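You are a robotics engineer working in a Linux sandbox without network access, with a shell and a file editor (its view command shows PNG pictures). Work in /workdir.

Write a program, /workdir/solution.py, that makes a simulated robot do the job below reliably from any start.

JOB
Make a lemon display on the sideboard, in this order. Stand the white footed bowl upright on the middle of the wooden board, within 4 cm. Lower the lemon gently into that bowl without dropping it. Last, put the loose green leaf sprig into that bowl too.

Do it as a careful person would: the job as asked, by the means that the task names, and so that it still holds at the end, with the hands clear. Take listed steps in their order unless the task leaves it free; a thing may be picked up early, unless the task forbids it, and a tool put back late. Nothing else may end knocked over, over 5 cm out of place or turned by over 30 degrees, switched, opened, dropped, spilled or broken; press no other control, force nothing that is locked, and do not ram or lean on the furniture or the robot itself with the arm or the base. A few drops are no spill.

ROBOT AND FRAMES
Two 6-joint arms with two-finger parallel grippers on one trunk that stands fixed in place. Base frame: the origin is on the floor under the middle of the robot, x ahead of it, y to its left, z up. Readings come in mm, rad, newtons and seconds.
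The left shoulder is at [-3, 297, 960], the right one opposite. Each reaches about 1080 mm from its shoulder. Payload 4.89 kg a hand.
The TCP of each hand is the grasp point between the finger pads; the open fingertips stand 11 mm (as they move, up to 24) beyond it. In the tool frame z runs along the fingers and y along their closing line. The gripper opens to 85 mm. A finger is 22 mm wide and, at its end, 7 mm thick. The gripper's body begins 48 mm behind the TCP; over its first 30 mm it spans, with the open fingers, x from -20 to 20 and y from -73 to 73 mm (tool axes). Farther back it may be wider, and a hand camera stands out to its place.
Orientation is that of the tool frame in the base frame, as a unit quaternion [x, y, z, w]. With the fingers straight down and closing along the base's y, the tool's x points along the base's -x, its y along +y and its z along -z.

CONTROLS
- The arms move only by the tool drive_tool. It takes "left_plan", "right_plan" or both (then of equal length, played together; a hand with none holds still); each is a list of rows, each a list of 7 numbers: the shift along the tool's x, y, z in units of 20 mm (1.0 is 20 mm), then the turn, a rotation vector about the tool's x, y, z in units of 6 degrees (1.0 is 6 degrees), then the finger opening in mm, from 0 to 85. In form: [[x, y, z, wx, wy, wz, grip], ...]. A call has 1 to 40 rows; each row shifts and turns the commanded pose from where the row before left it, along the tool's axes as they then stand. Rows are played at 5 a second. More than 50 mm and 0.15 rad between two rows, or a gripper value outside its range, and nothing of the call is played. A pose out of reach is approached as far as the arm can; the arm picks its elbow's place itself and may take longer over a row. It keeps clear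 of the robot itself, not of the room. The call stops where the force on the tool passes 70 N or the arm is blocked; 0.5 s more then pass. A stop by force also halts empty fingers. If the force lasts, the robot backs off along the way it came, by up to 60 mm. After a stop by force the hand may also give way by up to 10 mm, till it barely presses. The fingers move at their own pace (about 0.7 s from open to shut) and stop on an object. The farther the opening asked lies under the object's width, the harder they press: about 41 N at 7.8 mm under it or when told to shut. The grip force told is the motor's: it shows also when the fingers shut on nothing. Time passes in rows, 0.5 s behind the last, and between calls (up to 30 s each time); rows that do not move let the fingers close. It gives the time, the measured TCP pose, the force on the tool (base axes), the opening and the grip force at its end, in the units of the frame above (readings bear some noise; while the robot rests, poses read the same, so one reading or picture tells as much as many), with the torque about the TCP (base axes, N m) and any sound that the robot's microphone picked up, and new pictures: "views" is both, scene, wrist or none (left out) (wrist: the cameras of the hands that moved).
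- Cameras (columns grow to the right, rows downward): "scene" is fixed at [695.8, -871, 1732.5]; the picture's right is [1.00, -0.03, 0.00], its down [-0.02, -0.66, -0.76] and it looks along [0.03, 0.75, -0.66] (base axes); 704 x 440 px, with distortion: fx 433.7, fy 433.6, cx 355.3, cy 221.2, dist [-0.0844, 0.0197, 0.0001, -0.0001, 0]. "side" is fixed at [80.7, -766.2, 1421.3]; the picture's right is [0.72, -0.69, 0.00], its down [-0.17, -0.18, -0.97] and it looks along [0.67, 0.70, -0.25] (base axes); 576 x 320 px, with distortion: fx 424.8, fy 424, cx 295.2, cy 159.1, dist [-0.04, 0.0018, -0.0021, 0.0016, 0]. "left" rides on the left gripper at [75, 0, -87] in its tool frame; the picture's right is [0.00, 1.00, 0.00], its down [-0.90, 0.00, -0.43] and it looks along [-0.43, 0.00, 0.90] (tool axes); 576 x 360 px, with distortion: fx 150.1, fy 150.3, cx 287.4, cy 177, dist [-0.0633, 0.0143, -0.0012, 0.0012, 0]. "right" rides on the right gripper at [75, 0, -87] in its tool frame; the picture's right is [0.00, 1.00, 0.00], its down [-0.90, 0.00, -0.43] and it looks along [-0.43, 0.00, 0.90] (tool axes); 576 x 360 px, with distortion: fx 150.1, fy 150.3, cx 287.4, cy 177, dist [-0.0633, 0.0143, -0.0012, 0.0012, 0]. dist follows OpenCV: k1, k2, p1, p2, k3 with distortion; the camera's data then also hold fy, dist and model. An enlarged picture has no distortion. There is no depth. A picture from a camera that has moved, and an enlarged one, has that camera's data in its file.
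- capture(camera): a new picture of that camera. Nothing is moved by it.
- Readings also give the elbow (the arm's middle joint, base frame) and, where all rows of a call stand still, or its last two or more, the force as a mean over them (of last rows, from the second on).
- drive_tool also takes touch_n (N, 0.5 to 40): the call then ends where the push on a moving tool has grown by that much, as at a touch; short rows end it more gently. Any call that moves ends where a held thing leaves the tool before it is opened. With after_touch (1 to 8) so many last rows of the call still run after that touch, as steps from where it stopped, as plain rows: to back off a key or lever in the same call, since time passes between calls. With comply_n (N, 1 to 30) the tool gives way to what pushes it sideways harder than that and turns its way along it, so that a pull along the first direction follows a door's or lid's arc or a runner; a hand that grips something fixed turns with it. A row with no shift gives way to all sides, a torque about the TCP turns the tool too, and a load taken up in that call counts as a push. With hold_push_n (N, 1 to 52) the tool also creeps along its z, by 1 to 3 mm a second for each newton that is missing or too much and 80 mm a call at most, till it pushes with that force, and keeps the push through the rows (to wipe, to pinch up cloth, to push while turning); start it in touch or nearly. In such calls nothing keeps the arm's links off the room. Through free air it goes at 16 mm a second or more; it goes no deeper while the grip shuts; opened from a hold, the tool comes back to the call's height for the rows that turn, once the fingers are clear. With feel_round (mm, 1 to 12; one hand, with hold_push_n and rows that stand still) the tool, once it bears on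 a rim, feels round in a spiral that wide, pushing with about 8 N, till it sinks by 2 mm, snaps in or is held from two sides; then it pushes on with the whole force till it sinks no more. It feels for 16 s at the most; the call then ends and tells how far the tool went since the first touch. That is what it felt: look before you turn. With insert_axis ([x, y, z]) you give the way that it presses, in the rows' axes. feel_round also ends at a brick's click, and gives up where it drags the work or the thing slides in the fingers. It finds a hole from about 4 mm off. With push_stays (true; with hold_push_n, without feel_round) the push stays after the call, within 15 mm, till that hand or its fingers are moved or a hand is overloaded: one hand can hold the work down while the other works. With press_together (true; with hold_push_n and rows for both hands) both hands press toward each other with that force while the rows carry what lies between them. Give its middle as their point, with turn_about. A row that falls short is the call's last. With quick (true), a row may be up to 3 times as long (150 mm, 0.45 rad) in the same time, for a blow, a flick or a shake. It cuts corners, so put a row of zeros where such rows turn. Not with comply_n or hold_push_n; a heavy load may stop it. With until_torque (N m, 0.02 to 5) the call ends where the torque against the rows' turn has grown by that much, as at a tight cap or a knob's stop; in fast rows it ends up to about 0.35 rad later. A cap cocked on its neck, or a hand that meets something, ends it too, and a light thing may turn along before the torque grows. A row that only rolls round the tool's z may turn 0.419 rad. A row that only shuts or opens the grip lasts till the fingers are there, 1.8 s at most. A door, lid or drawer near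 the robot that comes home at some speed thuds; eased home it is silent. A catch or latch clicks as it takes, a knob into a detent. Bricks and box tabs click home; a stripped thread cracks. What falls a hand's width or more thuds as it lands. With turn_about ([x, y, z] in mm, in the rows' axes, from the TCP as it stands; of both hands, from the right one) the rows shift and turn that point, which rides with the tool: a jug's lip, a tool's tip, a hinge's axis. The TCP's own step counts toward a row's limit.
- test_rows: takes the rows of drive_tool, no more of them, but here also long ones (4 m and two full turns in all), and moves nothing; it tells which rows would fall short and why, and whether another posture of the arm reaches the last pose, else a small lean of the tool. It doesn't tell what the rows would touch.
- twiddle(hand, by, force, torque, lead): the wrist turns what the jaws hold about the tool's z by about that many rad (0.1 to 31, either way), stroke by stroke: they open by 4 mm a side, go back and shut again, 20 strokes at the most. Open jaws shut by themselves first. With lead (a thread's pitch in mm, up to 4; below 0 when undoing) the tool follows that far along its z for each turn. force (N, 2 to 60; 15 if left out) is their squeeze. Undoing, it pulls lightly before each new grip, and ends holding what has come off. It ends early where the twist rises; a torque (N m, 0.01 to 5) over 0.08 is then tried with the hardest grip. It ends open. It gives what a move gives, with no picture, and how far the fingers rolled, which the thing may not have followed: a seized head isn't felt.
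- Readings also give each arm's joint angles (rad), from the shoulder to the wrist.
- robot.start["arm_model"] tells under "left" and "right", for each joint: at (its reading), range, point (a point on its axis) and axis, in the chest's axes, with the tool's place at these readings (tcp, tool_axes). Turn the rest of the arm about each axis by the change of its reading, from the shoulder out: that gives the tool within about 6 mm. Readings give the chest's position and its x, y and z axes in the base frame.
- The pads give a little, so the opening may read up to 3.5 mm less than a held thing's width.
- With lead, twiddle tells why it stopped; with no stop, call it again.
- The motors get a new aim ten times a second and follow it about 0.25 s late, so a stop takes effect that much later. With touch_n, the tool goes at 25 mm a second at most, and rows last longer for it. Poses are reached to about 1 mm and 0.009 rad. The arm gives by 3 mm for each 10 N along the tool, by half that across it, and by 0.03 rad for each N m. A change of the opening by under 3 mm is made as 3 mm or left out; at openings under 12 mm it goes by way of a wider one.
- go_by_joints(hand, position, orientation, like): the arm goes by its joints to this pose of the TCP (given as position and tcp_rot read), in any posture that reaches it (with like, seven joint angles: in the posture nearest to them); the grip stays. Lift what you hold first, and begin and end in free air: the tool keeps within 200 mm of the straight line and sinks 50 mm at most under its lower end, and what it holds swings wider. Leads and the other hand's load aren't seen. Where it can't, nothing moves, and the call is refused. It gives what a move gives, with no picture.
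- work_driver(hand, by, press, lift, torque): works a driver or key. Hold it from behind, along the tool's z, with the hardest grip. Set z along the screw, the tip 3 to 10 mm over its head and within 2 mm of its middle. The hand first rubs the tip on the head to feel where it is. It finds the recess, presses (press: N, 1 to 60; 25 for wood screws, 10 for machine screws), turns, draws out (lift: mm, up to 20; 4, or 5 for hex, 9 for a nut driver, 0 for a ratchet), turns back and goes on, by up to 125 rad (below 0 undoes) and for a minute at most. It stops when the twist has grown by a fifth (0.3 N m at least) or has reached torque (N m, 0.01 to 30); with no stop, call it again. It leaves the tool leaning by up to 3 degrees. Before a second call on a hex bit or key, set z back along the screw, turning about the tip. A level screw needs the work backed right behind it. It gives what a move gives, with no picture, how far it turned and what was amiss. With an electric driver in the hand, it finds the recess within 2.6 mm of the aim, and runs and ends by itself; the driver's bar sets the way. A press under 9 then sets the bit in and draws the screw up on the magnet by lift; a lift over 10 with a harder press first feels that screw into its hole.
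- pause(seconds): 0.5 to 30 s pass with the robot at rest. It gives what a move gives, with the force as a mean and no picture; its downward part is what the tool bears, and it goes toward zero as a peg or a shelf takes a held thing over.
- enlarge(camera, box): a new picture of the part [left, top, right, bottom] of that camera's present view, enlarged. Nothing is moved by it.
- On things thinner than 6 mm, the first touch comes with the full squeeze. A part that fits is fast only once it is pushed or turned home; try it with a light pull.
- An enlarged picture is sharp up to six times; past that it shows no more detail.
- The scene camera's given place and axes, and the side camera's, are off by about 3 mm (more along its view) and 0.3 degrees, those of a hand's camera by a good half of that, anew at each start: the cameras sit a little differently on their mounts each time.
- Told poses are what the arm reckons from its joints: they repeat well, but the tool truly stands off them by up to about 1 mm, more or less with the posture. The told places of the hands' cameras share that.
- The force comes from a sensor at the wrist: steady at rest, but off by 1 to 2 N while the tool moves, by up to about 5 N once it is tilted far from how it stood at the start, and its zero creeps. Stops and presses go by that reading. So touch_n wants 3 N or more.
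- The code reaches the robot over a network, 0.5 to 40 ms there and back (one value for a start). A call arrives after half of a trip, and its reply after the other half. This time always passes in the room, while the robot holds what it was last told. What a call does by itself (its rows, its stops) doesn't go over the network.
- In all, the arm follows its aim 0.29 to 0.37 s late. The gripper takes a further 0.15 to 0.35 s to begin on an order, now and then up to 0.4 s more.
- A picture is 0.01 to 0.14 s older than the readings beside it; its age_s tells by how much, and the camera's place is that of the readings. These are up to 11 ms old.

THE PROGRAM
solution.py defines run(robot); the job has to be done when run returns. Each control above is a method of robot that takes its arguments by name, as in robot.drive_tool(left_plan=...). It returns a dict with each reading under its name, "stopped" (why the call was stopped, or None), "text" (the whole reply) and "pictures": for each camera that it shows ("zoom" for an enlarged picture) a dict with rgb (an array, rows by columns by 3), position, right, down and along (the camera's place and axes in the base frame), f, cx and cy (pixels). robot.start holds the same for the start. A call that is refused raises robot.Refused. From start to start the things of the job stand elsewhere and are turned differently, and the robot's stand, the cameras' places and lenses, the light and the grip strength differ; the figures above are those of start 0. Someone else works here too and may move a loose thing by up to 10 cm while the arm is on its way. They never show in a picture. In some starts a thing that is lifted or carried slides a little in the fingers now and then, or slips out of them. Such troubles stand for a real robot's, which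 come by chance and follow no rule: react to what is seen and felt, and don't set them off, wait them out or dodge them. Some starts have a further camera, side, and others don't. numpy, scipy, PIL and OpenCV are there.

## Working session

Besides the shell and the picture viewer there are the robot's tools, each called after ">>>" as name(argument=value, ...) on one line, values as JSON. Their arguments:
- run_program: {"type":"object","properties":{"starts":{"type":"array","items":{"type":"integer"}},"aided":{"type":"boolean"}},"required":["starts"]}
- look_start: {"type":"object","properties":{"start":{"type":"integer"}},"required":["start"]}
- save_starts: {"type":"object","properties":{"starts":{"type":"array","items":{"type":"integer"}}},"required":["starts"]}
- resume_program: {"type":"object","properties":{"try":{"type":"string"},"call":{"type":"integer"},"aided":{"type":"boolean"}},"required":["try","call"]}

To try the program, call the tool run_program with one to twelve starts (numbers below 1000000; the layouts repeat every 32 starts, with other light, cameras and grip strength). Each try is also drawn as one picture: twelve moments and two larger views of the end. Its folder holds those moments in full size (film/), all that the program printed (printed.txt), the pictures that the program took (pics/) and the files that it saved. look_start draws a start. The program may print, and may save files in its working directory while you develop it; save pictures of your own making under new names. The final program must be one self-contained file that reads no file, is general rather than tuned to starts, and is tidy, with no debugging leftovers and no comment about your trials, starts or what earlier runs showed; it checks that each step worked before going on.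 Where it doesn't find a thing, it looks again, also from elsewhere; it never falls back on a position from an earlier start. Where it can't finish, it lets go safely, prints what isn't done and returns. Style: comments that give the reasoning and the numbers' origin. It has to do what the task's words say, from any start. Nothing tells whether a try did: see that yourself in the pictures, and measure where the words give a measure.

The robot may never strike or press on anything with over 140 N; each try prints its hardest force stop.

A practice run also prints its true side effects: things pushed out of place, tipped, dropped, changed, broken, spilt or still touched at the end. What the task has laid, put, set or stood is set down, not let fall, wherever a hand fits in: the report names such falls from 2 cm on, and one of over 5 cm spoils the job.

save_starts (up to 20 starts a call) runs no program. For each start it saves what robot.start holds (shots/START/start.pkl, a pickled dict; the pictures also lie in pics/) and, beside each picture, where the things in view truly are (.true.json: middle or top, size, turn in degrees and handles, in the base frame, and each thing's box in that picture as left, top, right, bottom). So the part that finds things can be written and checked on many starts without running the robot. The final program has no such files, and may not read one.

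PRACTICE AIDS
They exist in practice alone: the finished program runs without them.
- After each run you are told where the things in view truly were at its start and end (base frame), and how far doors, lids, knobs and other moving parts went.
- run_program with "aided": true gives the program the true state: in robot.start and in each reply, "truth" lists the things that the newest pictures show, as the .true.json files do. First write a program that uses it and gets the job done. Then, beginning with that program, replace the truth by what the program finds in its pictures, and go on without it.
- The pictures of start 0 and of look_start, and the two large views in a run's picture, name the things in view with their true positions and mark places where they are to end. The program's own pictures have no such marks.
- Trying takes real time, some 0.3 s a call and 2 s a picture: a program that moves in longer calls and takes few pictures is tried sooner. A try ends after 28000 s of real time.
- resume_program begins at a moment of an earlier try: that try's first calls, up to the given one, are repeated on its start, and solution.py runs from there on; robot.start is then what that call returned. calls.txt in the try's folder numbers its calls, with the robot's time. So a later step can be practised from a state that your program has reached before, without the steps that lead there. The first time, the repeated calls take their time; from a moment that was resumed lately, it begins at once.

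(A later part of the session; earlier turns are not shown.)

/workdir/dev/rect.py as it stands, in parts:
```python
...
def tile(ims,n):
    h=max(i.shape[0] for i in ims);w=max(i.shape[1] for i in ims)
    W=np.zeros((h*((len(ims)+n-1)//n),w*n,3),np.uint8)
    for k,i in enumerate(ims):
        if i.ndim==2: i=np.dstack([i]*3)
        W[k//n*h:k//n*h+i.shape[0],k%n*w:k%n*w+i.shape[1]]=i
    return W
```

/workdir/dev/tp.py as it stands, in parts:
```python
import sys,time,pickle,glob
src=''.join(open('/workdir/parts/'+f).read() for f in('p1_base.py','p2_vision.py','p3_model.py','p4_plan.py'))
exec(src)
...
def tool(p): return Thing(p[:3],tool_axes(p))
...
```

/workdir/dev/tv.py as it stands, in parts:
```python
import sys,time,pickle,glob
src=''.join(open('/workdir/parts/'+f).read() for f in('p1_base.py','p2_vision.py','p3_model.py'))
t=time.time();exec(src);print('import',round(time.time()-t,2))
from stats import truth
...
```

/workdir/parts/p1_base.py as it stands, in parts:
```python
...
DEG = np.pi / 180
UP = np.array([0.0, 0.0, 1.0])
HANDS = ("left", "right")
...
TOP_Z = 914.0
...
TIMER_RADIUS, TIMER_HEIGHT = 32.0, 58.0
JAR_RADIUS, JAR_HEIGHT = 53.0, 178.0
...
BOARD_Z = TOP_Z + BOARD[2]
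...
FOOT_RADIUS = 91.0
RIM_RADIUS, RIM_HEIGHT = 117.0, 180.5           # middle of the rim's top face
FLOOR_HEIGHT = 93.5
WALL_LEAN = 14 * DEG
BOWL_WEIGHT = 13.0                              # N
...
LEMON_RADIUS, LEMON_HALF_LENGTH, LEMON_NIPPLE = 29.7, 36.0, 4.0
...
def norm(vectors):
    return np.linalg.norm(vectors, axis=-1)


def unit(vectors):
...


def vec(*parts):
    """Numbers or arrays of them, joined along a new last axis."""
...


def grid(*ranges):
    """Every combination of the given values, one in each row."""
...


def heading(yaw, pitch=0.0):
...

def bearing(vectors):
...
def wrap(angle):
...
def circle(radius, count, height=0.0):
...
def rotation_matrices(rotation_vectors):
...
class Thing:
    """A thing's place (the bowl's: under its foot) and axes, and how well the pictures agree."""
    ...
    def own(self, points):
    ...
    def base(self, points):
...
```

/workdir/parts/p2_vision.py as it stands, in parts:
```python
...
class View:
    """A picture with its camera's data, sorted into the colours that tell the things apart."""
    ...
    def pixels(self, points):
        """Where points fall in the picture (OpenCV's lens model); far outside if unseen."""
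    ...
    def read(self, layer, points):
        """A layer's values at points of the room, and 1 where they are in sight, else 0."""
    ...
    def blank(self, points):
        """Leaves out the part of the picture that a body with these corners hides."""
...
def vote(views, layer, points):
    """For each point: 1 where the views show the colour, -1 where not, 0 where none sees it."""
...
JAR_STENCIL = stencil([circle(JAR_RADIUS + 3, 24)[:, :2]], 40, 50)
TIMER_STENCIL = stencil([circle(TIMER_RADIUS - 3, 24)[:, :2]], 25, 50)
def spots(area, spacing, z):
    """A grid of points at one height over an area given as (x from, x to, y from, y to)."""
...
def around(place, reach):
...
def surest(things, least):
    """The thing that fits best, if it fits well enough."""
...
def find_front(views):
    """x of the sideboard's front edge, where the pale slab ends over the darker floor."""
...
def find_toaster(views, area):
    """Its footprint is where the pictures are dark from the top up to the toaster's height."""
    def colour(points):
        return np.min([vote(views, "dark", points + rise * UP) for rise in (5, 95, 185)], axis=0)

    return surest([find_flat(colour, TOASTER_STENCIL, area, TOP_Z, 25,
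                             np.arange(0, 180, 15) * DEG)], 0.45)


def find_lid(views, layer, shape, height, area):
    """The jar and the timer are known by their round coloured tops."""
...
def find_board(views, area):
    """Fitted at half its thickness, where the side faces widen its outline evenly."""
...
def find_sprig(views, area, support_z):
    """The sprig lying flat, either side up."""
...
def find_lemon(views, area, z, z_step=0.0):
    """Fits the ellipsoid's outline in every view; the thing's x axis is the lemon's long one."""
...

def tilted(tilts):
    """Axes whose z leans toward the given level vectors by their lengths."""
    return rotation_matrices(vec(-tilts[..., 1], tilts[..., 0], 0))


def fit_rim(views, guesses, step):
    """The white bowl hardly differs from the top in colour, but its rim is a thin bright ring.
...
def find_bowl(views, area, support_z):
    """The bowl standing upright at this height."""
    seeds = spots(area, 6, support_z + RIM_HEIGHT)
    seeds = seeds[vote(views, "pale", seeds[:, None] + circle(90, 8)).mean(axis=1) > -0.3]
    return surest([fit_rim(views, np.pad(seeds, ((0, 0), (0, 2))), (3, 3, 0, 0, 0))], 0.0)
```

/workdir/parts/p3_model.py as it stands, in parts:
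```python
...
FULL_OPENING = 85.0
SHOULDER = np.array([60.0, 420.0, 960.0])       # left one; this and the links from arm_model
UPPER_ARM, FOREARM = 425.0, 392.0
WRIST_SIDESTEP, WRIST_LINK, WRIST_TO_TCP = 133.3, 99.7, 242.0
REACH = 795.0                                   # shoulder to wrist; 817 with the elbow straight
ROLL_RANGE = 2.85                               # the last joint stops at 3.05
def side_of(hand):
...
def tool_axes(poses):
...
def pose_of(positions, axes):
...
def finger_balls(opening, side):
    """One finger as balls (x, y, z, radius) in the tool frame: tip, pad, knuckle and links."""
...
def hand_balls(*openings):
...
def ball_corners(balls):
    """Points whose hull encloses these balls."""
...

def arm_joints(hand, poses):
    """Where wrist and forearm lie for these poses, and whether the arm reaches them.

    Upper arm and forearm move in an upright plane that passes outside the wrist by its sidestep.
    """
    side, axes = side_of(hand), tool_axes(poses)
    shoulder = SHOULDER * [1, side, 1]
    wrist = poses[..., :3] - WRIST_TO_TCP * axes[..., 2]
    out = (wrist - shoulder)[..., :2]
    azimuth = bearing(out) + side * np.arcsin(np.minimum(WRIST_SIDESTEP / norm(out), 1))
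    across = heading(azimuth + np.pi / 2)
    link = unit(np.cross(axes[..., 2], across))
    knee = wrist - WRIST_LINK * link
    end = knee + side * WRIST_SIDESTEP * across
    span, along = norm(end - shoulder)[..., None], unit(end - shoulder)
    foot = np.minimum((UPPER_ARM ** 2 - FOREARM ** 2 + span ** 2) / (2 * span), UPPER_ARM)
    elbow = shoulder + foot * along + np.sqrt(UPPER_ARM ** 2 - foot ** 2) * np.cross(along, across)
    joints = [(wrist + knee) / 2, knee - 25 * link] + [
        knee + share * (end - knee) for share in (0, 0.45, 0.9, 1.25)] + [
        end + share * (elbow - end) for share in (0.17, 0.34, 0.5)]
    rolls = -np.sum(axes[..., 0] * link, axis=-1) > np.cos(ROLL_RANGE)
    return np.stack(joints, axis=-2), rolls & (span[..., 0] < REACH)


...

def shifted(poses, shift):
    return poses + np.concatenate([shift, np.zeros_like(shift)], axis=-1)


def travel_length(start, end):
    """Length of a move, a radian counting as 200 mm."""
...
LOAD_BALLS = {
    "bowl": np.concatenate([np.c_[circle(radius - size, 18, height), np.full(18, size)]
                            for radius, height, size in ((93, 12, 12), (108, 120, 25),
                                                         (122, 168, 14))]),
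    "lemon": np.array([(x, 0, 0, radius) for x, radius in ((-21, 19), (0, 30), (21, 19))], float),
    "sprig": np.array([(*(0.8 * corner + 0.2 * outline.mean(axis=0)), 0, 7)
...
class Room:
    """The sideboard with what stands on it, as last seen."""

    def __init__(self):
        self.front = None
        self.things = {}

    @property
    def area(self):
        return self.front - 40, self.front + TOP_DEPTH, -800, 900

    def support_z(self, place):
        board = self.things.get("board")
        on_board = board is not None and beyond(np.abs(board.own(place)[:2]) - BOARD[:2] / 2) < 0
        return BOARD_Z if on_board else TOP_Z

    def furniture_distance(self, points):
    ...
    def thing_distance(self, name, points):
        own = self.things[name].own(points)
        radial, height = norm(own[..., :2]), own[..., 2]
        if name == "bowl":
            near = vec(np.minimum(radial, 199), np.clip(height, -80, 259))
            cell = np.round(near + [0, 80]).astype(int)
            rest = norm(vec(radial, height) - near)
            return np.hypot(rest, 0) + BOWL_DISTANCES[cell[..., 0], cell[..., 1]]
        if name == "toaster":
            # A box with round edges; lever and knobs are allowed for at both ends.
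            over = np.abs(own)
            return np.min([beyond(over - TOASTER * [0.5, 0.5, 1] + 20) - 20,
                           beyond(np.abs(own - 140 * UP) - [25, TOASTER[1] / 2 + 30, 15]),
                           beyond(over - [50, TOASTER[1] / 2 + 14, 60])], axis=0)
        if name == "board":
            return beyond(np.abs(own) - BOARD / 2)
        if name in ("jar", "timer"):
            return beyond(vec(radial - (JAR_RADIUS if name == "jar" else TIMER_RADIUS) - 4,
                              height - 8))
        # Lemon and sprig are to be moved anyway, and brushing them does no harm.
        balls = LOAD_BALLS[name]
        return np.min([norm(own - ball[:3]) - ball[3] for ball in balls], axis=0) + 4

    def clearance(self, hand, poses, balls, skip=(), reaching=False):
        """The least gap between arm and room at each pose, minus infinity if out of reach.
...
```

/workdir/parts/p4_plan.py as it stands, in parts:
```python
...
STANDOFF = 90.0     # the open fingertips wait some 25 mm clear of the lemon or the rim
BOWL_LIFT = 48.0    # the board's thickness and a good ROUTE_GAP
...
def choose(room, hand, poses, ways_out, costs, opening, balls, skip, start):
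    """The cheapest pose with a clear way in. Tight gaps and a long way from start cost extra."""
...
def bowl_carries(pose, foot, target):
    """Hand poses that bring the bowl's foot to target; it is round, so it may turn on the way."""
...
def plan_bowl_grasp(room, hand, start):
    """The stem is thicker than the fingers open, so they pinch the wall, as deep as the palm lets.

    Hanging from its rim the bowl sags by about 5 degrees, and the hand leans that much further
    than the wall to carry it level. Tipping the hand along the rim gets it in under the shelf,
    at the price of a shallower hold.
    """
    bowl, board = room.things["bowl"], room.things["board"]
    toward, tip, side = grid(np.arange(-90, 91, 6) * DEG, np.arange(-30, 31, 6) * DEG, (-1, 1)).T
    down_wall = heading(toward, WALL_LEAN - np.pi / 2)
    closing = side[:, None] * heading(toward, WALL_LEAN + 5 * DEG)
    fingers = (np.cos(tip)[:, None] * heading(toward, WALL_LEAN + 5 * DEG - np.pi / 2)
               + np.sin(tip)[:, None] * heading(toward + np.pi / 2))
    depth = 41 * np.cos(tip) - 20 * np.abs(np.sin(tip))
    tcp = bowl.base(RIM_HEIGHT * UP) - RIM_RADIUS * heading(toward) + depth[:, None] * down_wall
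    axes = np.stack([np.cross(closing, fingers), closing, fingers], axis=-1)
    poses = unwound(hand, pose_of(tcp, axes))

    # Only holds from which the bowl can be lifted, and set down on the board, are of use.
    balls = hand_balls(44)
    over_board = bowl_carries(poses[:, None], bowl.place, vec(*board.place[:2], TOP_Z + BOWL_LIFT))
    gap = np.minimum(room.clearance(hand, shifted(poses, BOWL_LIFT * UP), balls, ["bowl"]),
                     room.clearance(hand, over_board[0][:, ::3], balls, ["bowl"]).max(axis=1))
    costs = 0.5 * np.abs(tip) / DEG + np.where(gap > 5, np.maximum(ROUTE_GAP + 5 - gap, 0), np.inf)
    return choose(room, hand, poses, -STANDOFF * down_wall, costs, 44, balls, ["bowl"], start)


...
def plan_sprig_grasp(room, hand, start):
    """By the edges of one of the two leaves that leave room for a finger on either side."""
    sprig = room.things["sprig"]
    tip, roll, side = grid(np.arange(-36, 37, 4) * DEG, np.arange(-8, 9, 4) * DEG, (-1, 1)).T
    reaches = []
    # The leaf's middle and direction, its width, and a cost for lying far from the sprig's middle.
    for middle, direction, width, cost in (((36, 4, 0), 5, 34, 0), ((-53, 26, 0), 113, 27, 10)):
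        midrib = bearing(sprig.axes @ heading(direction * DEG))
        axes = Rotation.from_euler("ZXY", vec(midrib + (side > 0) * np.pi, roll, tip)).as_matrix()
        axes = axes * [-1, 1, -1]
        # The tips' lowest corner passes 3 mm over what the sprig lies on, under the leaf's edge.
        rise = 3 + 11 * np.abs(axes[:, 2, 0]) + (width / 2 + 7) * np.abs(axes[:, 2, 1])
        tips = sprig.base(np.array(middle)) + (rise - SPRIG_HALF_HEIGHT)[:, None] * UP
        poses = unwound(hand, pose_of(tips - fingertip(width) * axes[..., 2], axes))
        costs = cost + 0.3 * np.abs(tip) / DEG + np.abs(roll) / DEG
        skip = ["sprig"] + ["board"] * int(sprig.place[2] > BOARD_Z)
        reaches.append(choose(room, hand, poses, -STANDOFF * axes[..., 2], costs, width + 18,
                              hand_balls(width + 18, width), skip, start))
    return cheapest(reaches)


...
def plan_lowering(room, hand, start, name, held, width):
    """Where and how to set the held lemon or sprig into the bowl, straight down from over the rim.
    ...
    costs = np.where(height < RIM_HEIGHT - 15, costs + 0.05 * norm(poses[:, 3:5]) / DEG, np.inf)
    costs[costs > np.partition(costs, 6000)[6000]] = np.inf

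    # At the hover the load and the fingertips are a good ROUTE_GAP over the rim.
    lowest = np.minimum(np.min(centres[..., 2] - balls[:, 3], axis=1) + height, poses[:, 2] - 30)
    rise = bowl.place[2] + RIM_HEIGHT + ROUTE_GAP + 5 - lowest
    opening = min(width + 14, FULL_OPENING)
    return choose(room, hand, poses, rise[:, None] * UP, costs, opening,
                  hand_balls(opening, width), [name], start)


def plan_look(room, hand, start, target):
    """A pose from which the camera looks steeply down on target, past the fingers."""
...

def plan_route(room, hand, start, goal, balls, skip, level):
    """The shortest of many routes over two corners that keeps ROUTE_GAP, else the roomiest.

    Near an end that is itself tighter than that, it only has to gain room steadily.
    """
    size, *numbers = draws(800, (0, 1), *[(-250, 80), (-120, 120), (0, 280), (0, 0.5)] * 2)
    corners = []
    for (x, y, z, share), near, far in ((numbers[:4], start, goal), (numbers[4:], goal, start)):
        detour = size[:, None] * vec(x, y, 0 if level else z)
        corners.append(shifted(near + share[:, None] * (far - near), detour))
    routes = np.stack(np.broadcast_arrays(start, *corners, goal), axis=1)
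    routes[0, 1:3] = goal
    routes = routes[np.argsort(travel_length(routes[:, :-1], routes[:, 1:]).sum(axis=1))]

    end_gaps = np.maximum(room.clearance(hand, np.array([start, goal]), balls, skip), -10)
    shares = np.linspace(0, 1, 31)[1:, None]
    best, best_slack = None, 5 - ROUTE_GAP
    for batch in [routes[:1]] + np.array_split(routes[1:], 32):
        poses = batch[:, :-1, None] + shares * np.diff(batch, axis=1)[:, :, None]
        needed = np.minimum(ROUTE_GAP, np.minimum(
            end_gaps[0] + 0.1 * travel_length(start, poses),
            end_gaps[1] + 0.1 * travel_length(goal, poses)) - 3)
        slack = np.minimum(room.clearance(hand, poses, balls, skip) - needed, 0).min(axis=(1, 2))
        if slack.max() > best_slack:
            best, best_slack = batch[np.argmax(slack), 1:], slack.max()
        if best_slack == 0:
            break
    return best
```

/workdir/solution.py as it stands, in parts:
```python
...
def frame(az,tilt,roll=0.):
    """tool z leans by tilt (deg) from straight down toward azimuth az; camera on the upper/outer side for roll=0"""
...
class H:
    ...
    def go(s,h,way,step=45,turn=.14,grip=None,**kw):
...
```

```bash
cd /workdir/parts && python3 - <<'E'
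s=open('p3_model.py').read()
a=s.index("def arm_joints("); b=s.index("def shifted(")
s=s[:a]+'''def wrist_angles(hand, poses):
    """The wrist's middle, the azimuth of the arm's plane, the wrist's link and the last joint.

    Upper arm and forearm move in an upright plane that passes outside the wrist by its sidestep.
    """
    side, axes = side_of(hand), tool_axes(poses)
    wrist = poses[..., :3] - WRIST_TO_TCP * axes[..., 2]
    out = (wrist - SHOULDER * [1, side, 1])[..., :2]
    azimuth = bearing(out) + side * np.arcsin(np.minimum(WRIST_SIDESTEP / norm(out), 1))
    link = unit(np.cross(axes[..., 2], heading(azimuth + np.pi / 2)))
    roll = np.arctan2(np.sum(axes[..., 1] * -link, -1), np.sum(axes[..., 0] * -link, -1))
    return wrist, azimuth, link, roll


def unwound(hand, poses):
    """The same poses with each yaw in the full turn that the last joint's range allows."""
    _, azimuth, _, roll = wrist_angles(hand, poses)
    yaw = azimuth + roll + wrap(poses[..., 5] - azimuth - roll)
    return np.concatenate([poses[..., :5], yaw[..., None]], axis=-1)


def arm_joints(hand, poses):
    """Points along wrist and forearm for these poses, and whether the arm reaches them."""
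    wrist, azimuth, link, roll = wrist_angles(hand, poses)
    shoulder, across = SHOULDER * [1, side_of(hand), 1], heading(azimuth + np.pi / 2)
    knee = wrist - WRIST_LINK * link
    end = knee + side_of(hand) * WRIST_SIDESTEP * across
    span, along = norm(end - shoulder)[..., None], unit(end - shoulder)
    foot = np.minimum((UPPER_ARM ** 2 - FOREARM ** 2 + span ** 2) / (2 * span), UPPER_ARM)
    elbow = shoulder + foot * along + np.sqrt(UPPER_ARM ** 2 - foot ** 2) * np.cross(along, across)
    joints = [(wrist + knee) / 2, knee - 25 * link]
    joints += [knee + share * (end - knee) for share in (0, 0.45, 0.9, 1.25)]
    joints += [end + share * (elbow - end) for share in (0.17, 0.34, 0.5)]
    return np.stack(joints, axis=-2), (np.abs(roll) < ROLL_RANGE) & (span[..., 0] < REACH)


'''+s[b:]
s=s.replace("        self.front = None\n","        self.front = 450.0      # till the edge is seen: as near as the robot could stand to it\n")
s=s.replace("return np.hypot(rest, 0) + BOWL","return rest + BOWL")
open('p3_model.py','w').write(s)
s=open('p4_plan.py').read()
s=s.replace("hand_balls(opening, width), [name], start)","hand_balls(opening, width), [], start)")
s=s.replace("def plan_route(room, hand, start, goal, balls, skip, level):","def plan_route(room, hand, start, goal, balls, level):").replace("goal]), balls, skip), -10)","goal]), balls), -10)").replace("room.clearance(hand, poses, balls, skip) - needed","room.clearance(hand, poses, balls) - needed")
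s=s.replace("costs = cost + 0.3 * np.abs(tip) / DEG + np.abs(roll) / DEG","costs = cost + 0.3 * np.abs(tip) / DEG + np.abs(roll) / DEG + 6 * (side > 0)")
s=s.replace('''that leave room for a finger on either side."""''','''that leave room for a finger on either side.

    It is best taken with the camera over its other leaves, where it stays in sight.
    """''')
open('p4_plan.py','w').write(s)
s=open('p1_base.py').read()
s=s.replace('''    @property
    def tilt(self):''','''    def holds(self, other):
        """The other thing as it lies in this one's frame."""
        return Thing(self.own(other.place), self.axes.T @ other.axes)

    def carries(self, other):
        """A thing given in this one's frame, as it lies in the room."""
        return Thing(self.base(other.place), self.axes @ other.axes)

    @property
    def tilt(self):''')
open('p1_base.py','w').write(s)
E
cat > p5_job.py <<'E'

# ------------------------------------------------------------------------------------ moving

class Trouble(Exception):
    """A step did not go as planned. The hands are freed, and the job goes on from a new look."""


# What the opening reads round each thing (the pads give up to 3.5 mm); on nothing it reads 0.
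GRIP_WIDTHS = {"bowl": (2.5, 18.0), "lemon": (48.0, 81.0), "sprig": (15.0, 45.0)}


class Arm:
    """One arm: where it is, what it holds, and the rows that move it."""

    def __init__(self, robot, hand):
        self.robot, self.hand = robot, hand
        self.opening = FULL_OPENING
        self.load = None            # the name of what it holds
        self.held = None            # that thing in the tool frame
        self.origin = None          # the pose at which it was taken
        self.way_out = []           # poses that lead straight back to free air
        self.give = np.zeros(6)     # commanded less measured pose: the arm yields to a load
        self.note(robot.start)

    def note(self, reply):
        self.tool = Thing(np.array(reply[f"{self.hand}_position"], float),
                          Rotation.from_quat(reply[f"{self.hand}_tcp_rot"]).as_matrix())
        self.pose = unwound(self.hand, pose_of(self.tool.place, self.tool.axes))
        self.width = np.clip(reply[f"{self.hand}_gripper_width"], 0, FULL_OPENING)

    @property
    def gripping(self):
        return self.load and GRIP_WIDTHS[self.load][0] < self.width < GRIP_WIDTHS[self.load][1]

    @property
    def balls(self):
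        if not self.load:
            return hand_balls(self.opening)
        load = LOAD_BALLS[self.load]
        return np.vstack([hand_balls(self.width), np.c_[self.held.base(load[:, :3]), load[:, 3]]])

    def play(self, goal, shares, **guard):
        """One row for each share of the way to goal; tells whether they were stopped."""
        poses = self.pose + self.give + np.r_[0, shares][:, None] * (goal - self.pose)
        axes = tool_axes(poses)
        back = np.swapaxes(axes[:-1], 1, 2)
        shifts = (back @ np.diff(poses[:, :3], axis=0)[..., None])[..., 0] / 20
        turns = Rotation.from_matrix(back @ axes[1:]).as_rotvec() / (6 * DEG)
        rows = np.c_[shifts, turns, np.full(len(shares), self.opening)].tolist()
        reply = self.robot.drive_tool(**{f"{self.hand}_plan": rows}, **guard)
        self.note(reply)
        if not reply["stopped"]:
            self.give = (poses[-1] - self.pose) * bool(self.load)
        return bool(reply["stopped"])

    def move(self, goal):
        """A straight move that eases in and out, at up to 200 mm/s, or 125 with a load."""
        stride = 25 if self.load else 40
        count = int(max(norm((goal - self.pose)[:3]) / stride,
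                        norm((goal - self.pose)[3:]) / 0.12) * np.pi / 2) + 1
        if count > 39:
            self.move((self.pose + goal) / 2)
            return self.move(goal)
        # A last row at rest lets the lagging arm arrive before any picture is taken.
        stopped = self.play(goal, np.r_[1 - np.cos(np.linspace(0, np.pi, count + 1)[1:]), 2] / 2)
        self.check_load()
        if stopped or travel_length(self.pose, goal) > 25:
            raise Trouble(f"the {self.hand} arm was held up")

    def feel(self, shift, force, stride=5.0):
        """A slow shift that ends at a touch; tells whether there was one."""
        goal = shifted(self.pose, shift)
        count = min(int(norm(shift) / stride) + 1, 39)
        touched = self.play(goal, np.r_[np.arange(1, count + 1), count] / count, touch_n=force)
        self.check_load()
        return touched

    def set_fingers(self, opening):
        self.opening = float(opening)
        self.play(self.pose, [0.0])

    def weigh(self):
        """The downward force on the tool at rest; only its changes tell, as its zero creeps."""
        reply = self.robot.pause(seconds=0.6)
        self.note(reply)
        return -reply[f"{self.hand}_mean force"][2]

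    def check_load(self):
        if self.load and not self.gripping:
            name, self.load = self.load, None
            raise Trouble(f"the {name} is not in the fingers")

    def let_go(self, opening):
        self.load = None
        self.set_fingers(opening)

    def withdraw(self):
        while self.way_out:
            self.feel(self.way_out.pop(0)[:3] - self.pose[:3], 8)


# ----------------------------------------------------------------------------------- the job

# Where the hands look from (the left one; the right is its mirror image): between them they see
# the whole top, past the fingers and under the shelf. The first is also where they wait.
LOOKOUTS = np.array([(600, 400, 1360, 30 * DEG, 0, 0), (560, 220, 1300, 42 * DEG, 0, 0),
                     (640, 640, 1330, 30 * DEG, -12 * DEG, -20 * DEG)])
CENTRED = 22.0      # of the 40 mm allowed; the rest is kept for the error of seeing
MOST_STEPS = 14     # three do the job; the others are for repeats
GRASP_PLANNERS = {"bowl": plan_bowl_grasp, "lemon": plan_lemon_grasp, "sprig": plan_sprig_grasp}
UNDONE = {"bowl": "the bowl does not stand on the middle of the board",
          "lemon": "the lemon is not in the bowl", "sprig": "the leaf sprig is not in the bowl"}


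class Job:
    def __init__(self, robot):
        self.robot = robot
        self.arms = {hand: Arm(robot, hand) for hand in HANDS}
        self.room = Room()
        self.things = self.room.things
        self.last_arm = None        # the one that last put something into the bowl
        self.in_bowl = set()        # what the last look into the bowl showed there
        self.undone = list(UNDONE)

    # ---- looking

    def look(self, camera, *close_ups):
        """A camera's wide view, and an enlarged one of each ball given as (x, y, z, radius)."""
        views = [View(self.robot.capture(camera=camera)["pictures"][camera])]
        for ball in close_ups:
            corners = views[0].pixels(ball_corners(np.array([ball], float)))
            box = np.clip([corners.min(axis=0), corners.max(axis=0)], 0, views[0].free.shape[::-1])
            if corners.min() > -1e4 and np.min(box[1] - box[0]) > 20:
                reply = self.robot.enlarge(camera=camera, box=box.astype(int).ravel().tolist())
                views.append(View(reply["pictures"]["zoom"], views[0].cast))
        if camera in self.arms:
            arm = self.arms[camera]
            for view, side in itertools.product(views, (1, -1)):
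                view.blank(arm.tool.base(ball_corners(finger_balls(arm.width, side))))
        return views

    def hide_bowl(self, views, bowl):
        outline = np.concatenate([circle(RIM_RADIUS + 8, 24, RIM_HEIGHT), circle(FOOT_RADIUS, 24)])
        for view in views:
            view.blank(bowl.base(outline))

    def find(self, name, views, area):
        """The bowl, the lemon or the sprig, on the top or on the board."""
        fits = []
        for z in (TOP_Z, BOARD_Z):
            if name == "bowl":
                fits.append(find_bowl(views, area, z))
                continue
            fit = (find_lemon(views, area, z + LEMON_RADIUS) if name == "lemon"
                   else find_sprig(views, area, z))
            if fit and self.room.support_z(fit.place) != z:
                fit.mark -= 0.15    # at the board's edge it may lean on it
            fits.append(fit)
        return surest(fits, 0)

    def find_again(self, name, views):
        """Looks as far round the last place as a thing gets moved; tells how far off that was."""
        before = self.things[name]
        thing = self.find(name, views, around(before.place, 130))
        if thing is None:
            return None
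        self.things[name] = thing
        return norm(thing.place - before.place)

    def survey(self):
        """Finds everything on the sideboard, from further lookouts while something is missing."""
        needed = {"board", "bowl", "lemon", "sprig"} - self.in_bowl
        front_seen = False
        for number, lookout in enumerate(LOOKOUTS):
            views = []
            for hand in sorted(HANDS, key=lambda hand: -self.arms[hand].pose[0]):
                self.send_to(hand, lookout)
            for hand in HANDS:
                close_ups = [(850, side_of(hand) * 370, TOP_Z + 50, 260)]
                if "board" in self.things:
                    close_ups.append((*self.things["board"].place + 80 * UP, 190))
                views += self.look(hand, *close_ups)
            if number:
                views += self.look("scene")
            front = find_front(views)
            if front is not None:
                self.room.front, front_seen = front, True
            if front_seen and not needed - self.find_all(views, needed):
                return
        raise Trouble("not everything could be found on the sideboard")

    def find_all(self, views, needed):
        area, found = self.room.area, set()

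        def keep(name, thing):
            if thing is not None:
                self.things[name] = thing
                found.add(name)

        keep("bowl", self.find("bowl", views, area))
        if "bowl" in found:
            self.hide_bowl(views, self.things["bowl"])
        keep("board", find_board(views, area))
        keep("toaster", find_toaster(views, area))
        keep("jar", find_lid(views, "wood", JAR_STENCIL, JAR_HEIGHT, area))
        keep("timer", find_lid(views, "red", TIMER_STENCIL, TIMER_HEIGHT, area))
        for name in needed & {"lemon", "sprig"}:
            keep(name, self.find(name, views, area))
        return found

    def look_into_bowl(self, arm):
        """Sees from above what lies in the bowl."""
        for _ in range(3):
            middle = self.things["bowl"].base(130 * UP)
            reach = plan_look(self.room, arm.hand, arm.pose, middle)
            if reach is None:
                raise Trouble("there is no place to look into the bowl from")
            self.travel(arm, reach.pose, FULL_OPENING)
            views = self.look(arm.hand, (*middle, 125))
            moved = self.find_again("bowl", views)
            if moved is None:
                raise Trouble("the bowl is not where it was")
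            if moved < 30:
                break
        self.in_bowl = set()
        bowl = self.things["bowl"]
        lemon = find_lemon(views, around(bowl.place, 70),
                           bowl.place[2] + FLOOR_HEIGHT + LEMON_RADIUS + 2)
        if lemon is not None:
            self.things["lemon"] = lemon
            self.in_bowl.add("lemon")
        if green_in_bowl(views, bowl):
            self.things.pop("sprig", None)
            self.in_bowl.add("sprig")

    def see_held_bowl(self, arm):
        """Measures how the bowl hangs in the fingers: it twists as they shut, and it sags."""
        bowl = arm.tool.carries(arm.held)
        views = self.look(arm.hand)
        other = HANDS[1 - HANDS.index(arm.hand)]
        views += self.look(other, (*bowl.base(90 * UP), 230))
        swings = rotation_matrices(grid(*[np.arange(-15, 16, 3) * DEG] * 3))
        middles = arm.tool.place + swings @ (bowl.base(RIM_HEIGHT * UP) - arm.tool.place)
        guesses = np.c_[middles, (swings @ bowl.axes[:, 2])[:, :2]]
        bowl = surest([fit_rim(views, guesses, (3, 3, 3, 0.025, 0.025))], RIM_MARK)
        if bowl is None:
            raise Trouble("the bowl is not seen in the hand")
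        arm.held = arm.tool.holds(bowl)
        return bowl, views

    # ---- handling

    def travel(self, arm, goal, opening=None):
        if opening is not None:
            arm.opening = float(opening)
        route = plan_route(self.room, arm.hand, arm.pose, goal, arm.balls, arm.load == "bowl")
        if route is None:
            raise Trouble(f"the {arm.hand} arm finds no clear way")
        for corner in route:
            if travel_length(arm.pose, corner) > 3:
                arm.move(corner)
        if opening is not None and abs(arm.width - opening) > 4:
            arm.set_fingers(opening)

    def send_to(self, hand, lookout):
        side = side_of(hand)
        self.travel(self.arms[hand], lookout * [1, side, 1, 1, side, side], FULL_OPENING)

    def plan_grasp(self, name, hands):
        for hand in hands:
            reach = GRASP_PLANNERS[name](self.room, hand, self.arms[hand].pose)
            if reach is not None:
                return reach
        raise Trouble(f"there is no room to take the {name}")

    def take(self, name):
        """Looks at the thing from close by, reaches for it, shuts the fingers and lifts it."""
        reach = self.plan_grasp(name, HANDS[::1 if self.things[name].place[1] > 0 else -1])
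        arm = self.arms[reach.hand]
        for _ in range(4):
            self.travel(arm, reach.hover, reach.opening)
            moved = self.find_again(name, self.look(arm.hand))
            if moved is None:
                raise Trouble(f"the {name} is no longer where it was")
            reach = self.plan_grasp(name, [arm.hand])
            if moved < 20:
                break
        self.travel(arm, reach.hover, reach.opening)
        arm.way_out = [reach.hover]
        if arm.feel(reach.pose[:3] - arm.pose[:3], 4):
            raise Trouble(f"the hand met something on its way to the {name}")
        thing = self.things[name]
        if (self.find_again(name, self.look(arm.hand)) or 0) > 15:
            raise Trouble(f"the {name} was moved")

        unladen = arm.weigh()
        arm.set_fingers(0)
        arm.load, arm.held, arm.origin = name, arm.tool.holds(thing), reach
        arm.check_load()
        del self.things[name]
        arm.move(shifted(arm.pose, BOWL_LIFT * UP) if name == "bowl" else reach.hover)
        arm.way_out = []
        if name == "bowl" and arm.weigh() - unladen < 0.7 * BOWL_WEIGHT:
            raise Trouble("the bowl did not come free")
        return arm

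    def level_bowl(self, arm):
        """Turns and lifts the hand so that the bowl hangs level at its carrying height."""
        for _ in range(3):
            bowl, views = self.see_held_bowl(arm)
            if bowl.tilt < 2.5 * DEG and abs(bowl.place[2] - TOP_Z - BOWL_LIFT) < 6:
                break
            righting = tilted(-bowl.axes[:2, 2])
            foot = arm.tool.place + righting @ (bowl.place - arm.tool.place)
            place = arm.tool.place + (TOP_Z + BOWL_LIFT - foot[2]) * UP
            arm.move(unwound(arm.hand, pose_of(place, righting @ arm.tool.axes)))
        return arm.tool.carries(arm.held), views

    def set_bowl_down(self, arm):
        """Lowers the bowl till what is under it bears its weight, and lets go."""
        laden = arm.weigh()
        for _ in range(4):
            borne = max(laden - arm.weigh(), 0)
            if borne > BOWL_WEIGHT - 3:
                break
            arm.feel(-40 * UP, max(BOWL_WEIGHT - 1 - borne, 3), stride=1.5)
        else:
            raise Trouble("the bowl found nothing to stand on")
        bowl = arm.tool.carries(arm.held)
        down_wall = heading(bearing(bowl.place - arm.tool.place), WALL_LEAN - np.pi / 2)
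        arm.let_go(arm.origin.opening)
        self.things["bowl"] = Thing(vec(*bowl.place[:2], self.room.support_z(bowl.place)), np.eye(3))
        arm.way_out = [shifted(arm.pose, -STANDOFF * down_wall)]
        arm.withdraw()

    def stand_bowl(self):
        arm = self.take("bowl")
        for _ in range(5):
            bowl, views = self.level_bowl(arm)
            self.hide_bowl(views, bowl)
            board = find_board(views, around(self.things["board"].place, 130))
            self.things["board"] = board = board or self.things["board"]
            if norm((bowl.place - board.place)[:2]) < 7:
                return self.set_bowl_down(arm)
            poses, costs = bowl_carries(arm.pose, bowl.place,
                                        vec(*board.place[:2], TOP_Z + BOWL_LIFT))
            reach = choose(self.room, arm.hand, unwound(arm.hand, poses), 50 * UP, costs, 0,
                           hand_balls(arm.origin.opening), [], arm.pose)
            if reach is None:
                raise Trouble("the bowl cannot be brought over the board with this hold")
            self.travel(arm, reach.pose)
        raise Trouble("the bowl did not come to rest over the board")

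    def lower(self, arm, pose):
        """Down to where the load should touch, the last of it at 6 mm/s; tells if it got there."""
        if not arm.feel(pose[:3] + 10 * UP - arm.pose[:3], 3):
            arm.feel(-28 * UP, 3, stride=1.2)
        return arm.pose[2] - pose[2] < 18

    def put_in(self, name):
        arm = self.last_arm = self.take(name)
        for _ in range(4):
            before = self.things["bowl"].place
            reach = plan_lowering(self.room, arm.hand, arm.pose, name, arm.held, arm.width)
            if reach is None:
                raise Trouble(f"there is no way to lower the {name} into the bowl")
            self.travel(arm, reach.hover)
            other = HANDS[1 - HANDS.index(arm.hand)]
            views = self.look(arm.hand) + self.look(other, (*before + 150 * UP, 200))
            moved = self.find_again("bowl", views)
            if moved is None or moved > CENTRED:
                raise Trouble("the bowl is not where it was")
            break
        pose = shifted(reach.pose, self.things["bowl"].place - before)
        arm.move(shifted(pose, reach.way_out))
        arm.way_out = [arm.pose]
        if not self.lower(arm, pose):
            raise Trouble(f"the {name} met something before it was down in the bowl")
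        arm.let_go(reach.opening)
        # First out along the fingers where there is room, so that they lift nothing with them.
        back = shifted(arm.pose, -25 * arm.tool.axes[:, 2])
        if self.room.clearance(arm.hand, back, arm.balls) > 4:
            arm.way_out = [back, vec(*back[:2], arm.way_out[0][2], *back[3:])]
        arm.withdraw()

    def free_hands(self):
        """Puts back what a hand still holds, and brings the hands out into free air."""
        for arm in self.arms.values():
            if arm.load == "bowl":
                self.set_bowl_down(arm)
            elif arm.load:
                arm.withdraw()
                self.travel(arm, arm.origin.hover)
                arm.way_out = [arm.pose]
                self.lower(arm, arm.origin.pose)
                arm.let_go(arm.origin.opening)
            elif arm.opening == 0:
                arm.let_go(arm.origin.opening)
            arm.withdraw()

    # ---- the whole

    def review(self):
        """Looks at everything and lists, in their order, the steps that are not done."""
        if self.last_arm is not None:
            self.look_into_bowl(self.last_arm)
        self.survey()
        bowl, board = self.things["bowl"], self.things["board"]
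        off = norm((bowl.place - board.place)[:2])
        stands = off < CENTRED and abs(bowl.place[2] - BOARD_Z) < 8 and bowl.tilt < 5 * DEG
        self.undone = ["bowl"] * (not stands) + [name for name in ("lemon", "sprig")
                                                 if name not in self.in_bowl]
        return off

    def work(self):
        for _ in range(MOST_STEPS):
            try:
                self.free_hands()
                off = self.review()
                if not self.undone:
                    print(f"Done: the bowl stands {off:.0f} mm from the board's middle, "
                          "with the lemon and the sprig in it.")
                    return
                if self.undone[0] == "bowl":
                    self.stand_bowl()
                else:
                    self.put_in(self.undone[0])
            except (Trouble, self.robot.Refused) as trouble:
                print(f"Looking again, as {trouble}.")
        print("Not done: " + "; ".join(UNDONE[name] for name in self.undone) + ".")


def run(robot):
    Job(robot).work()
E
python3 - <<'E'
s=open('/workdir/parts/p2_vision.py').read()
s=s.replace("(3, 3, 0, 0, 0))], 0.0)\n",'''(3, 3, 0, 0, 0))], RIM_MARK)


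def green_in_bowl(views, bowl):
    """Whether a third of the sprig's 4000 mm2 shows within the bowl's rim."""
    points = spots(around(bowl.place, RIM_RADIUS), 3, bowl.place[2] + RIM_HEIGHT)
    points = points[norm((points - bowl.place)[:, :2]) < RIM_RADIUS]
    return 9 * np.sum(vote(views, "green", points[:, None]) > 0) > 600
''')
s=s.replace("def tilted(tilts):","RIM_MARK = 0.25\n\n\ndef tilted(tilts):")
open('/workdir/parts/p2_vision.py','w').write(s)
E
cat > ../dev/debug.py <<'E'


# ==== DEBUG (development only)
import pickle as _pk, time as _time, traceback as _tb
np.set_printoptions(precision=0, suppress=True, linewidth=200)
_S = dict(truth={}, n=0, log=open('log.txt', 'w'), t=0, pics=[])
_N = {'footed bowl': 'bowl', 'chopping board': 'board', 'lemon': 'lemon', 'leaf sprig': 'sprig'}
def _log(*a): print('%5.1f' % _S['t'], *a, file=_S['log'], flush=True)
class _Spy:
    def __init__(s, r): s.r = r; s.start = r.start; s.Refused = r.Refused; s.see(r.start)
    def see(s, rep):
        _S['t'] = rep.get('time', _S['t'])
        for t in rep.get('truth') or []:
            if t['name'] in _N: _S['truth'][_N[t['name']]] = t
    def __getattr__(s, k):
        def f(**kw):
            rep = getattr(s.r, k)(**kw); s.see(rep); _S['n'] += 1
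            if k == 'drive_tool':
                h = 'left' if 'left_plan' in kw else 'right'
                _log('  #%d' % _S['n'], h[0], len(kw[h + '_plan']), kw.get('touch_n', ''), np.array(rep[h + '_position']), 'F', np.array(rep[h + '_ft_force']), 'w', rep[h + '_gripper_width'], rep[h + '_finger_force'], (rep['stopped'] or '')[:110], [l for l in rep['text'].split('\n') if 'sound' in l or 'short' in l] or '')
            if k == 'pause': _log('  #%d' % _S['n'], 'weigh', rep['left_mean force'][2], rep['right_mean force'][2])
            return rep
        return f
def _err(name, th):
    if th is None: return 'None'
    t = _S['truth'].get(name); o = '%s m%.2f' % (th.place, th.mark)
    if t:
        p = th.base(91 * UP) if name == 'bowl' else th.place
        o += ' err %s' % (p - np.array(t.get('centre') or t['top']))
        if name == 'bowl': o += ' tilt %.1f/%s' % (th.tilt / DEG, t['tilt'])
    return o
def _wrap(cls, name, after):
    f = getattr(cls, name) if cls else globals()[name]
    def g(*a, **k):
        t = _time.process_time(); r = f(*a, **k); after(r, _time.process_time() - t, *a); return r
    setattr(cls, name, g) if cls else globals().__setitem__(name, g)
    return g
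_wrap(Job, 'find', lambda r, t, s, name, *a: _log('find', name, _err(name, r), 't%.1f' % t))
_wrap(None, 'find_board', lambda r, t, *a: _log('board', _err('board', r)))
_wrap(Job, 'see_held_bowl', lambda r, t, *a: _log('held', _err('bowl', r[0])))
_wrap(Job, 'look_into_bowl', lambda r, t, s, *a: _log('inside', s.in_bowl, _err('lemon', s.things.get('lemon'))))
def _rooms(r, t, s):
    _log('room', s.room.front, {k: (v.place[:2].round().tolist(), round(float(v.mark), 2)) for k, v in s.things.items() if k in ('toaster', 'jar', 'timer')})
    _pk.dump((s.room.front, {k: (v.place, v.axes) for k, v in s.things.items()}), open('room%03d.pkl' % _S['n'], 'wb'))
_wrap(Job, 'survey', _rooms)
def _reach(r, t, room, hand, poses, ways, costs, opening, balls, skip, start):
    if r: _log('plan', r.pose[:3], r.pose[3:] / DEG, 'open', round(opening), 'cost %.0f gap %.0f t%.1f' % (r.cost, room.clearance(hand, shifted(r.pose, np.linspace(0, 1, 7)[:, None] * r.way_out), balls, skip, True).min(), t))
_wrap(None, 'choose', _reach)
_ti = Trouble.__init__
Trouble.__init__ = lambda s, m: (_ti(s, m), _log('TROUBLE', m))[0]
def run(robot):
    Job(_Spy(robot)).work()
    print('time', _S['t'], 'calls', _S['n'])
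E
cat > ../build.sh <<'E'
#!/bin/bash
cd /workdir; cat parts/p?_*.py > final.py
if [ "$1" = final ]; then cp final.py solution.py; else cat final.py dev/debug.py > solution.py; fi
python3 -c "import ast;ast.parse(open('solution.py').read())" && wc -l final.py
E
chmod +x ../build.sh; ../build.sh; cd ../dev; sed -i 's/^    print(s,fr.*$/    fp=find_bowl(V,(fr-40,fr+550,T["footed bowl"]["centre"][1]+40,900),914); b2=find_bowl(V,area,936); print(s,"B",e(bw,T["footed bowl"]["centre"]),fp and fp.mark,b2 and b2.mark)/; s/^t=time.time();exec(src)/t=time.time();exec(src);RIM_MARK=0/' tv.py; python3 tv.py
```

```text
1293 final.py
import 0.68
0 B  -5  -0 m0.64 0.2659170681610491 0.22280573492449834
1 B -10   1 m0.46 0.22948963058632632 0.23114291044930982
11 B  -4   0 m0.68 0.21697539816883077 0.21188470197740283
12 B  -3   1 m0.58 0.2720614242147524 0.24685584251540715
14 B  -4   1 m0.44 0.21271321868313242 0.3329894082726059
15 B  -4  -1 m0.71 0.24676982714719425 0.2445855762269687
16 B  -5  -2 m0.70 0.2411826163216554 0.2653802606136688
2 B  -2   2 m0.75 0.21677955340398353 0.27566855717616306
4 B  -4   0 m0.71 0.27823769628530953 0.2657356720588944
5 B  -6   1 m0.65 0.240297299688501 0.294975655535443
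6 B -11   4 m0.51 0.23667906018449536 0.21795765373874174
7 B  -7  -2 m0.65 0.25797656180660494 0.26865277324462317
9 B  -2  -3 m0.58 0.23478248826760215 0.26465532265047903
[ 3.  4.  1.  6.  2.  6. 16.]
```

```bash
cd /workdir/dev && cat > /tmp/l.py <<'E'
import sys; sys.path.insert(0,'/workdir/dev')
from tv import *
import tv
np.set_printoptions(precision=1)
for f in sorted(glob.glob('../runs/*/survey.pkl')):
    V,T=views(f); b=T['footed bowl']['centre']; o=[]
    r=fit_rim(V,np.array([[b[0]-4,b[1],1094.5,0,0]]),(2,2,2,0,0)); o+=[r.place-[b[0],b[1],914],round(r.mark,2)]
    for R in(115,117,119):
        tv.RIM_RADIUS=R; o.append(round(fit_rim(V,np.array([[b[0]-4,b[1],1094.5,0,0]]),(2,2,0,0,0)).mark,2))
    tv.RIM_RADIUS=117
    print(*o)
E
python3 /tmp/l.py
```

```text
import 0.49
[-3.9 -0.1 -1.1] 0.64 0.64 0.64 0.54
[  2.4  -3.2 -10. ] 0.63 0.6 0.46 0.3
[ 3.8 -1.8 -8.1] 0.74 0.75 0.68 0.35
[ 0.8  1.1 -5.5] 0.68 0.69 0.58 0.33
[-1.5  2.5 -5.6] 0.63 0.65 0.44 0.17
[-1.5 -1.4 -4. ] 0.74 0.74 0.71 0.49
[-5.1 -1.5 -0.5] 0.71 0.71 0.7 0.48
[ 0.8  2.8 -4.2] 0.77 0.78 0.75 0.59
[-1.2 -1.  -3.1] 0.72 0.72 0.71 0.48
[-2.8  0.5 -2.6] 0.66 0.64 0.65 0.53
[-3.4  6.4 -6.5] 0.61 0.61 0.51 0.34
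[-4.2 -1.9 -3.1] 0.68 0.67 0.65 0.35
[ 3.2 -3.  -7. ] 0.68 0.7 0.58 0.35
```

```bash
cd /workdir && sed -i 's/RIM_RADIUS, RIM_HEIGHT = 117.0, 180.5 /RIM_RADIUS, RIM_HEIGHT = 115.5, 179.0 /' parts/p1_base.py && sed -i 's/RIM_MARK = 0.25/RIM_MARK = 0.35/' parts/p2_vision.py && sed -i 's/depth = 41 \*/depth = 40 */' parts/p4_plan.py && ./build.sh
```

```text
1293 final.py
```

>>> run_program(starts=[0], aided=true)

```text
start 0: the program ran to its end; ended at 219 s after 157 calls; force stops 0; side effects: footed bowl is still touched; picture: runs/011_start0/film.png
truly, at the start (base frame, mm): footed bowl middle [938.0, -369.0, 1005.0], turned -66.0 degrees; chopping board top [810.0, 83.0, 936.0], turned 90.0 degrees; lemon middle [837.0, 349.0, 943.0], turned 103.0 degrees; leaf sprig middle [772.0, 475.0, 921.0], turned -91.0 degrees
truly, at the end (base frame, mm): footed bowl middle [817.0, 80.0, 1027.0], turned -66.0 degrees; chopping board top [810.0, 83.0, 936.0], turned 90.0 degrees; lemon middle [837.0, 349.0, 943.0], turned 103.0 degrees; leaf sprig middle [772.0, 475.0, 921.0], turned -91.0 degrees; wooden board middle [810.0, 83.0, 925.0], turned 90.0 degrees; lid middle [1100.0, 43.0, 1081.0], turned 0.0 degrees; glass storage jar middle [1100.0, 43.0, 996.0], turned 0.0 degrees; dial middle [1100.0, 150.0, 962.0], turned to 0.0 degrees (shut 0.0, open 355.0); kitchen timer middle [1100.0, 150.0, 931.0], turned 0.0 degrees; right sideboard drawer middle [847.0, -200.0, 733.0], slid to 0.0 (shut 0.0, open 330.0)
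truly, parts that move: right sideboard drawer slides from 0 (shut) to 330 (open) mm: 0 at the start, 0 to 0 on the way, 0 at the end; dial turns from 0 (shut) to 355 (open) degrees: 0 at the start, 0 to 0 on the way, 0 at the end
Looking again, as the bowl found nothing to stand on.
Looking again, as the bowl found nothing to stand on.
Looking again, as the bowl found nothing to stand on.
Looking again, as the bowl found nothing to stand on.
Looking again, as the bowl found nothing to stand on.
Looking again, as the bowl found nothing to stand on.
Looking again, as the bowl found nothing to stand on.
Looking again, as the bowl found nothing to stand on.
Looking again, as the bowl found nothing to stand on.
Looking again, as the bowl found nothing to stand on.
Looking again, as the bowl found nothing to stand on.
Looking again, as the bowl found nothing to stand on.
Looking again, as the bowl found nothing to stand on.
Looking again, as the bowl found nothing to stand on.
Not done: the bowl does not stand on the middle of the board; the lemon is not in the bowl; the leaf sprig is not in the bowl.
time 219.3 calls 157
```

```bash
cd /workdir && head -48 runs/011_start0/log.txt | cut -c1-190
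```

```text
  3.0   #1 r 12  [ 600. -400. 1360.] F [-1. -1. -1.] w 85.0 0.0  
  6.8   #2 l 16  [ 600.  400. 1360.] F [-1.  0.  2.] w 85.0 0.0  
  6.8 find bowl [ 933. -370.  914.] m0.54 err [-5. -0.  0.] tilt 0.0/0 t3.4
  6.8 board [809.  82. 925.] m0.84 err [ -1.  -1. -11.]
  6.8 find lemon [836. 349. 944.] m0.62 err [-2.  0.  1.] t0.3
  6.8 find sprig [772. 475. 923.] m0.65 err [ 0. -0.  2.] t5.7
  6.8 room 650.0 {'toaster': ([995.0, 529.0], 0.61), 'jar': ([1095.0, 48.0], 0.66), 'timer': ([1096.0, 149.0], 0.71)}
  6.8 plan [ 854. -440. 1054.] [ 14.  13. -48.] open 44 cost 4 gap 72 t0.1
 21.3   #7 r 14  [ 839. -454. 1141.] F [-1. -1. -0.] w 44.1 0.1  
 21.3 find bowl [ 935. -366.  914.] m0.55 err [-3.  3.  0.] tilt 0.0/0 t0.1
 21.3 plan [ 856. -437. 1054.] [ 14.  13. -48.] open 44 cost 0 gap 70 t0.1
 22.9   #9 r 2  [ 840. -452. 1141.] F [-1. -1.  0.] w 44.1 0.0  
 27.3   #10 r 19 4 [ 856. -436. 1054.] F [-0. -1.  0.] w 44.1 0.1  
 27.3 find bowl None t0.1
 28.6   #12 weigh 2.08 0.22
 30.0   #13 r 1  [ 856. -436. 1054.] F [ 2. -0.  0.] w 7.7 40.7  
 31.9   #14 r 5  [ 855. -438. 1100.] F [ -0.  -1. -12.] w 7.7 40.6  
 33.0   #15 weigh 1.89 -12.66
 33.0 held [ 931. -402.  951.] m0.36 err [ -1. -19. -13.] tilt 9.4/1
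 35.7   #18 r 4  [ 855. -437. 1101.] F [ -1.  -1. -13.] w 7.7 40.8  
 35.7 held [ 945. -351.  981.] m0.47 err [ 0. -3.  2.] tilt 10.7/10
 37.9   #21 r 4  [ 855. -437. 1102.] F [ -0.  -1. -13.] w 7.7 40.8  
 37.9 held [ 935. -368.  963.] m0.44 err [-1. -3.  2.] tilt 2.0/1
 37.9 board [809.  81. 925.] m0.82 err [ -1.  -2. -11.]
 37.9 plan [ 729.   12. 1101.] [ 12.  12. -48.] open 0 cost 5 gap 136 t0.0
 45.5   #24 r 31  [ 729.   12. 1100.] F [ -1.  -1. -12.] w 7.7 40.8  
 45.5 held [803.  79. 959.] m0.50 err [-4. -1.  1.] tilt 0.8/1
 45.5 board [810.  80. 925.] m0.57 err [  0.  -3. -11.]
 45.5 plan [ 736.   12. 1102.] [ 12.  12. -48.] open 0 cost 1 gap 137 t0.0
 47.5   #28 r 2  [ 736.   12. 1102.] F [ -1.  -1. -13.] w 7.7 40.8  
 47.5 held [812.  79. 962.] m0.52 err [-3. -0.  1.] tilt 0.7/1
 47.5 board [811.  79. 925.] m0.56 err [  1.  -4. -11.]
 49.5   #32 weigh 2.29 -12.97
 50.7   #33 weigh 2.27 -12.95
 55.9   #34 r 28 11.979999999999999 [ 737.   13. 1076.] F [ 1.  0. -9.] w 7.7 40.9 stopped in row 23 (right hand): the force on the tool changed by as much as was asked; the commanded pose n
 57.0   #35 weigh 2.27 -9.91
 58.5   #36 r 28 8.94 [ 736.   13. 1076.] F [ 0.  0. -9.] w 7.7 40.8 stopped in row 5 (right hand): the force on the tool changed by as much as was asked; the commanded pose now l 
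 59.6   #37 weigh 2.17 -9.55
 61.1   #38 r 28 8.58 [ 736.   13. 1076.] F [ 0.  0. -9.] w 7.7 40.4 stopped in row 5 (right hand): the force on the tool changed by as much as was asked; the commanded pose now l 
 62.2   #39 weigh 2.13 -9.62
 63.7   #40 r 28 8.649999999999999 [ 736.   13. 1076.] F [ 0.  1. -8.] w 7.7 41.1 stopped in row 5 (right hand): the force on the tool changed by as much as was asked; the commanded pose now
 63.7 TROUBLE the bowl found nothing to stand on
 64.8   #41 weigh 2.01 -10.13
 66.0   #42 weigh 2.05 -10.78
 67.5   #43 r 28 12.0 [ 736.   13. 1076.] F [ 1.  0. -9.] w 7.7 41.3 stopped in row 5 (right hand): the force on the tool changed by as much as was asked; the commanded pose now l 
 68.7   #44 weigh 2.3 -8.96
 70.3   #45 r 28 10.83 [ 737.   13. 1076.] F [ 0.  0. -8.] w 7.7 40.7 stopped in row 6 (right hand): the force on the tool changed by as much as was asked; the commanded pose now l 
 71.5   #46 weigh 1.97 -10.05
```

```bash
cd /workdir/dev && ls ../runs/011_start0/pics | grep png | head -20 | tr '\n' ' '; cat > /tmp/l.py <<'E'
from rect import *
import glob
fs=sorted(glob.glob('../runs/011_start0/pics/*.png'))
print(len(fs))
ims=[load(f[:-4])['rgb'] for f in fs[8:14]]
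out(tile([ims[0],ims[1],ims[2],ims[4]],2))
E
PYTHONPATH=. python3 /tmp/l.py
```

```text
000_left.png 000_right.png 000_scene.png 000_side.png 004_left.png 005_zoom.png 006_right.png 007_zoom.png 010_right.png 014_right.png 020_right.png 021_left.png 023_right.png 024_left.png 026_right.png 027_left.png 031_right.png 032_left.png 033_zoom.png 035_right.png Traceback (most recent call last):
  File "/tmp/l.py", line 1, in <module>
    from rect import *
  File "/workdir/dev/rect.py", line 1, in <module>
    from base import *
  File "/workdir/dev/base.py", line 1, in <module>
    import numpy as np, cv2, pickle, json
ModuleNotFoundError: No module named 'cv2'
```

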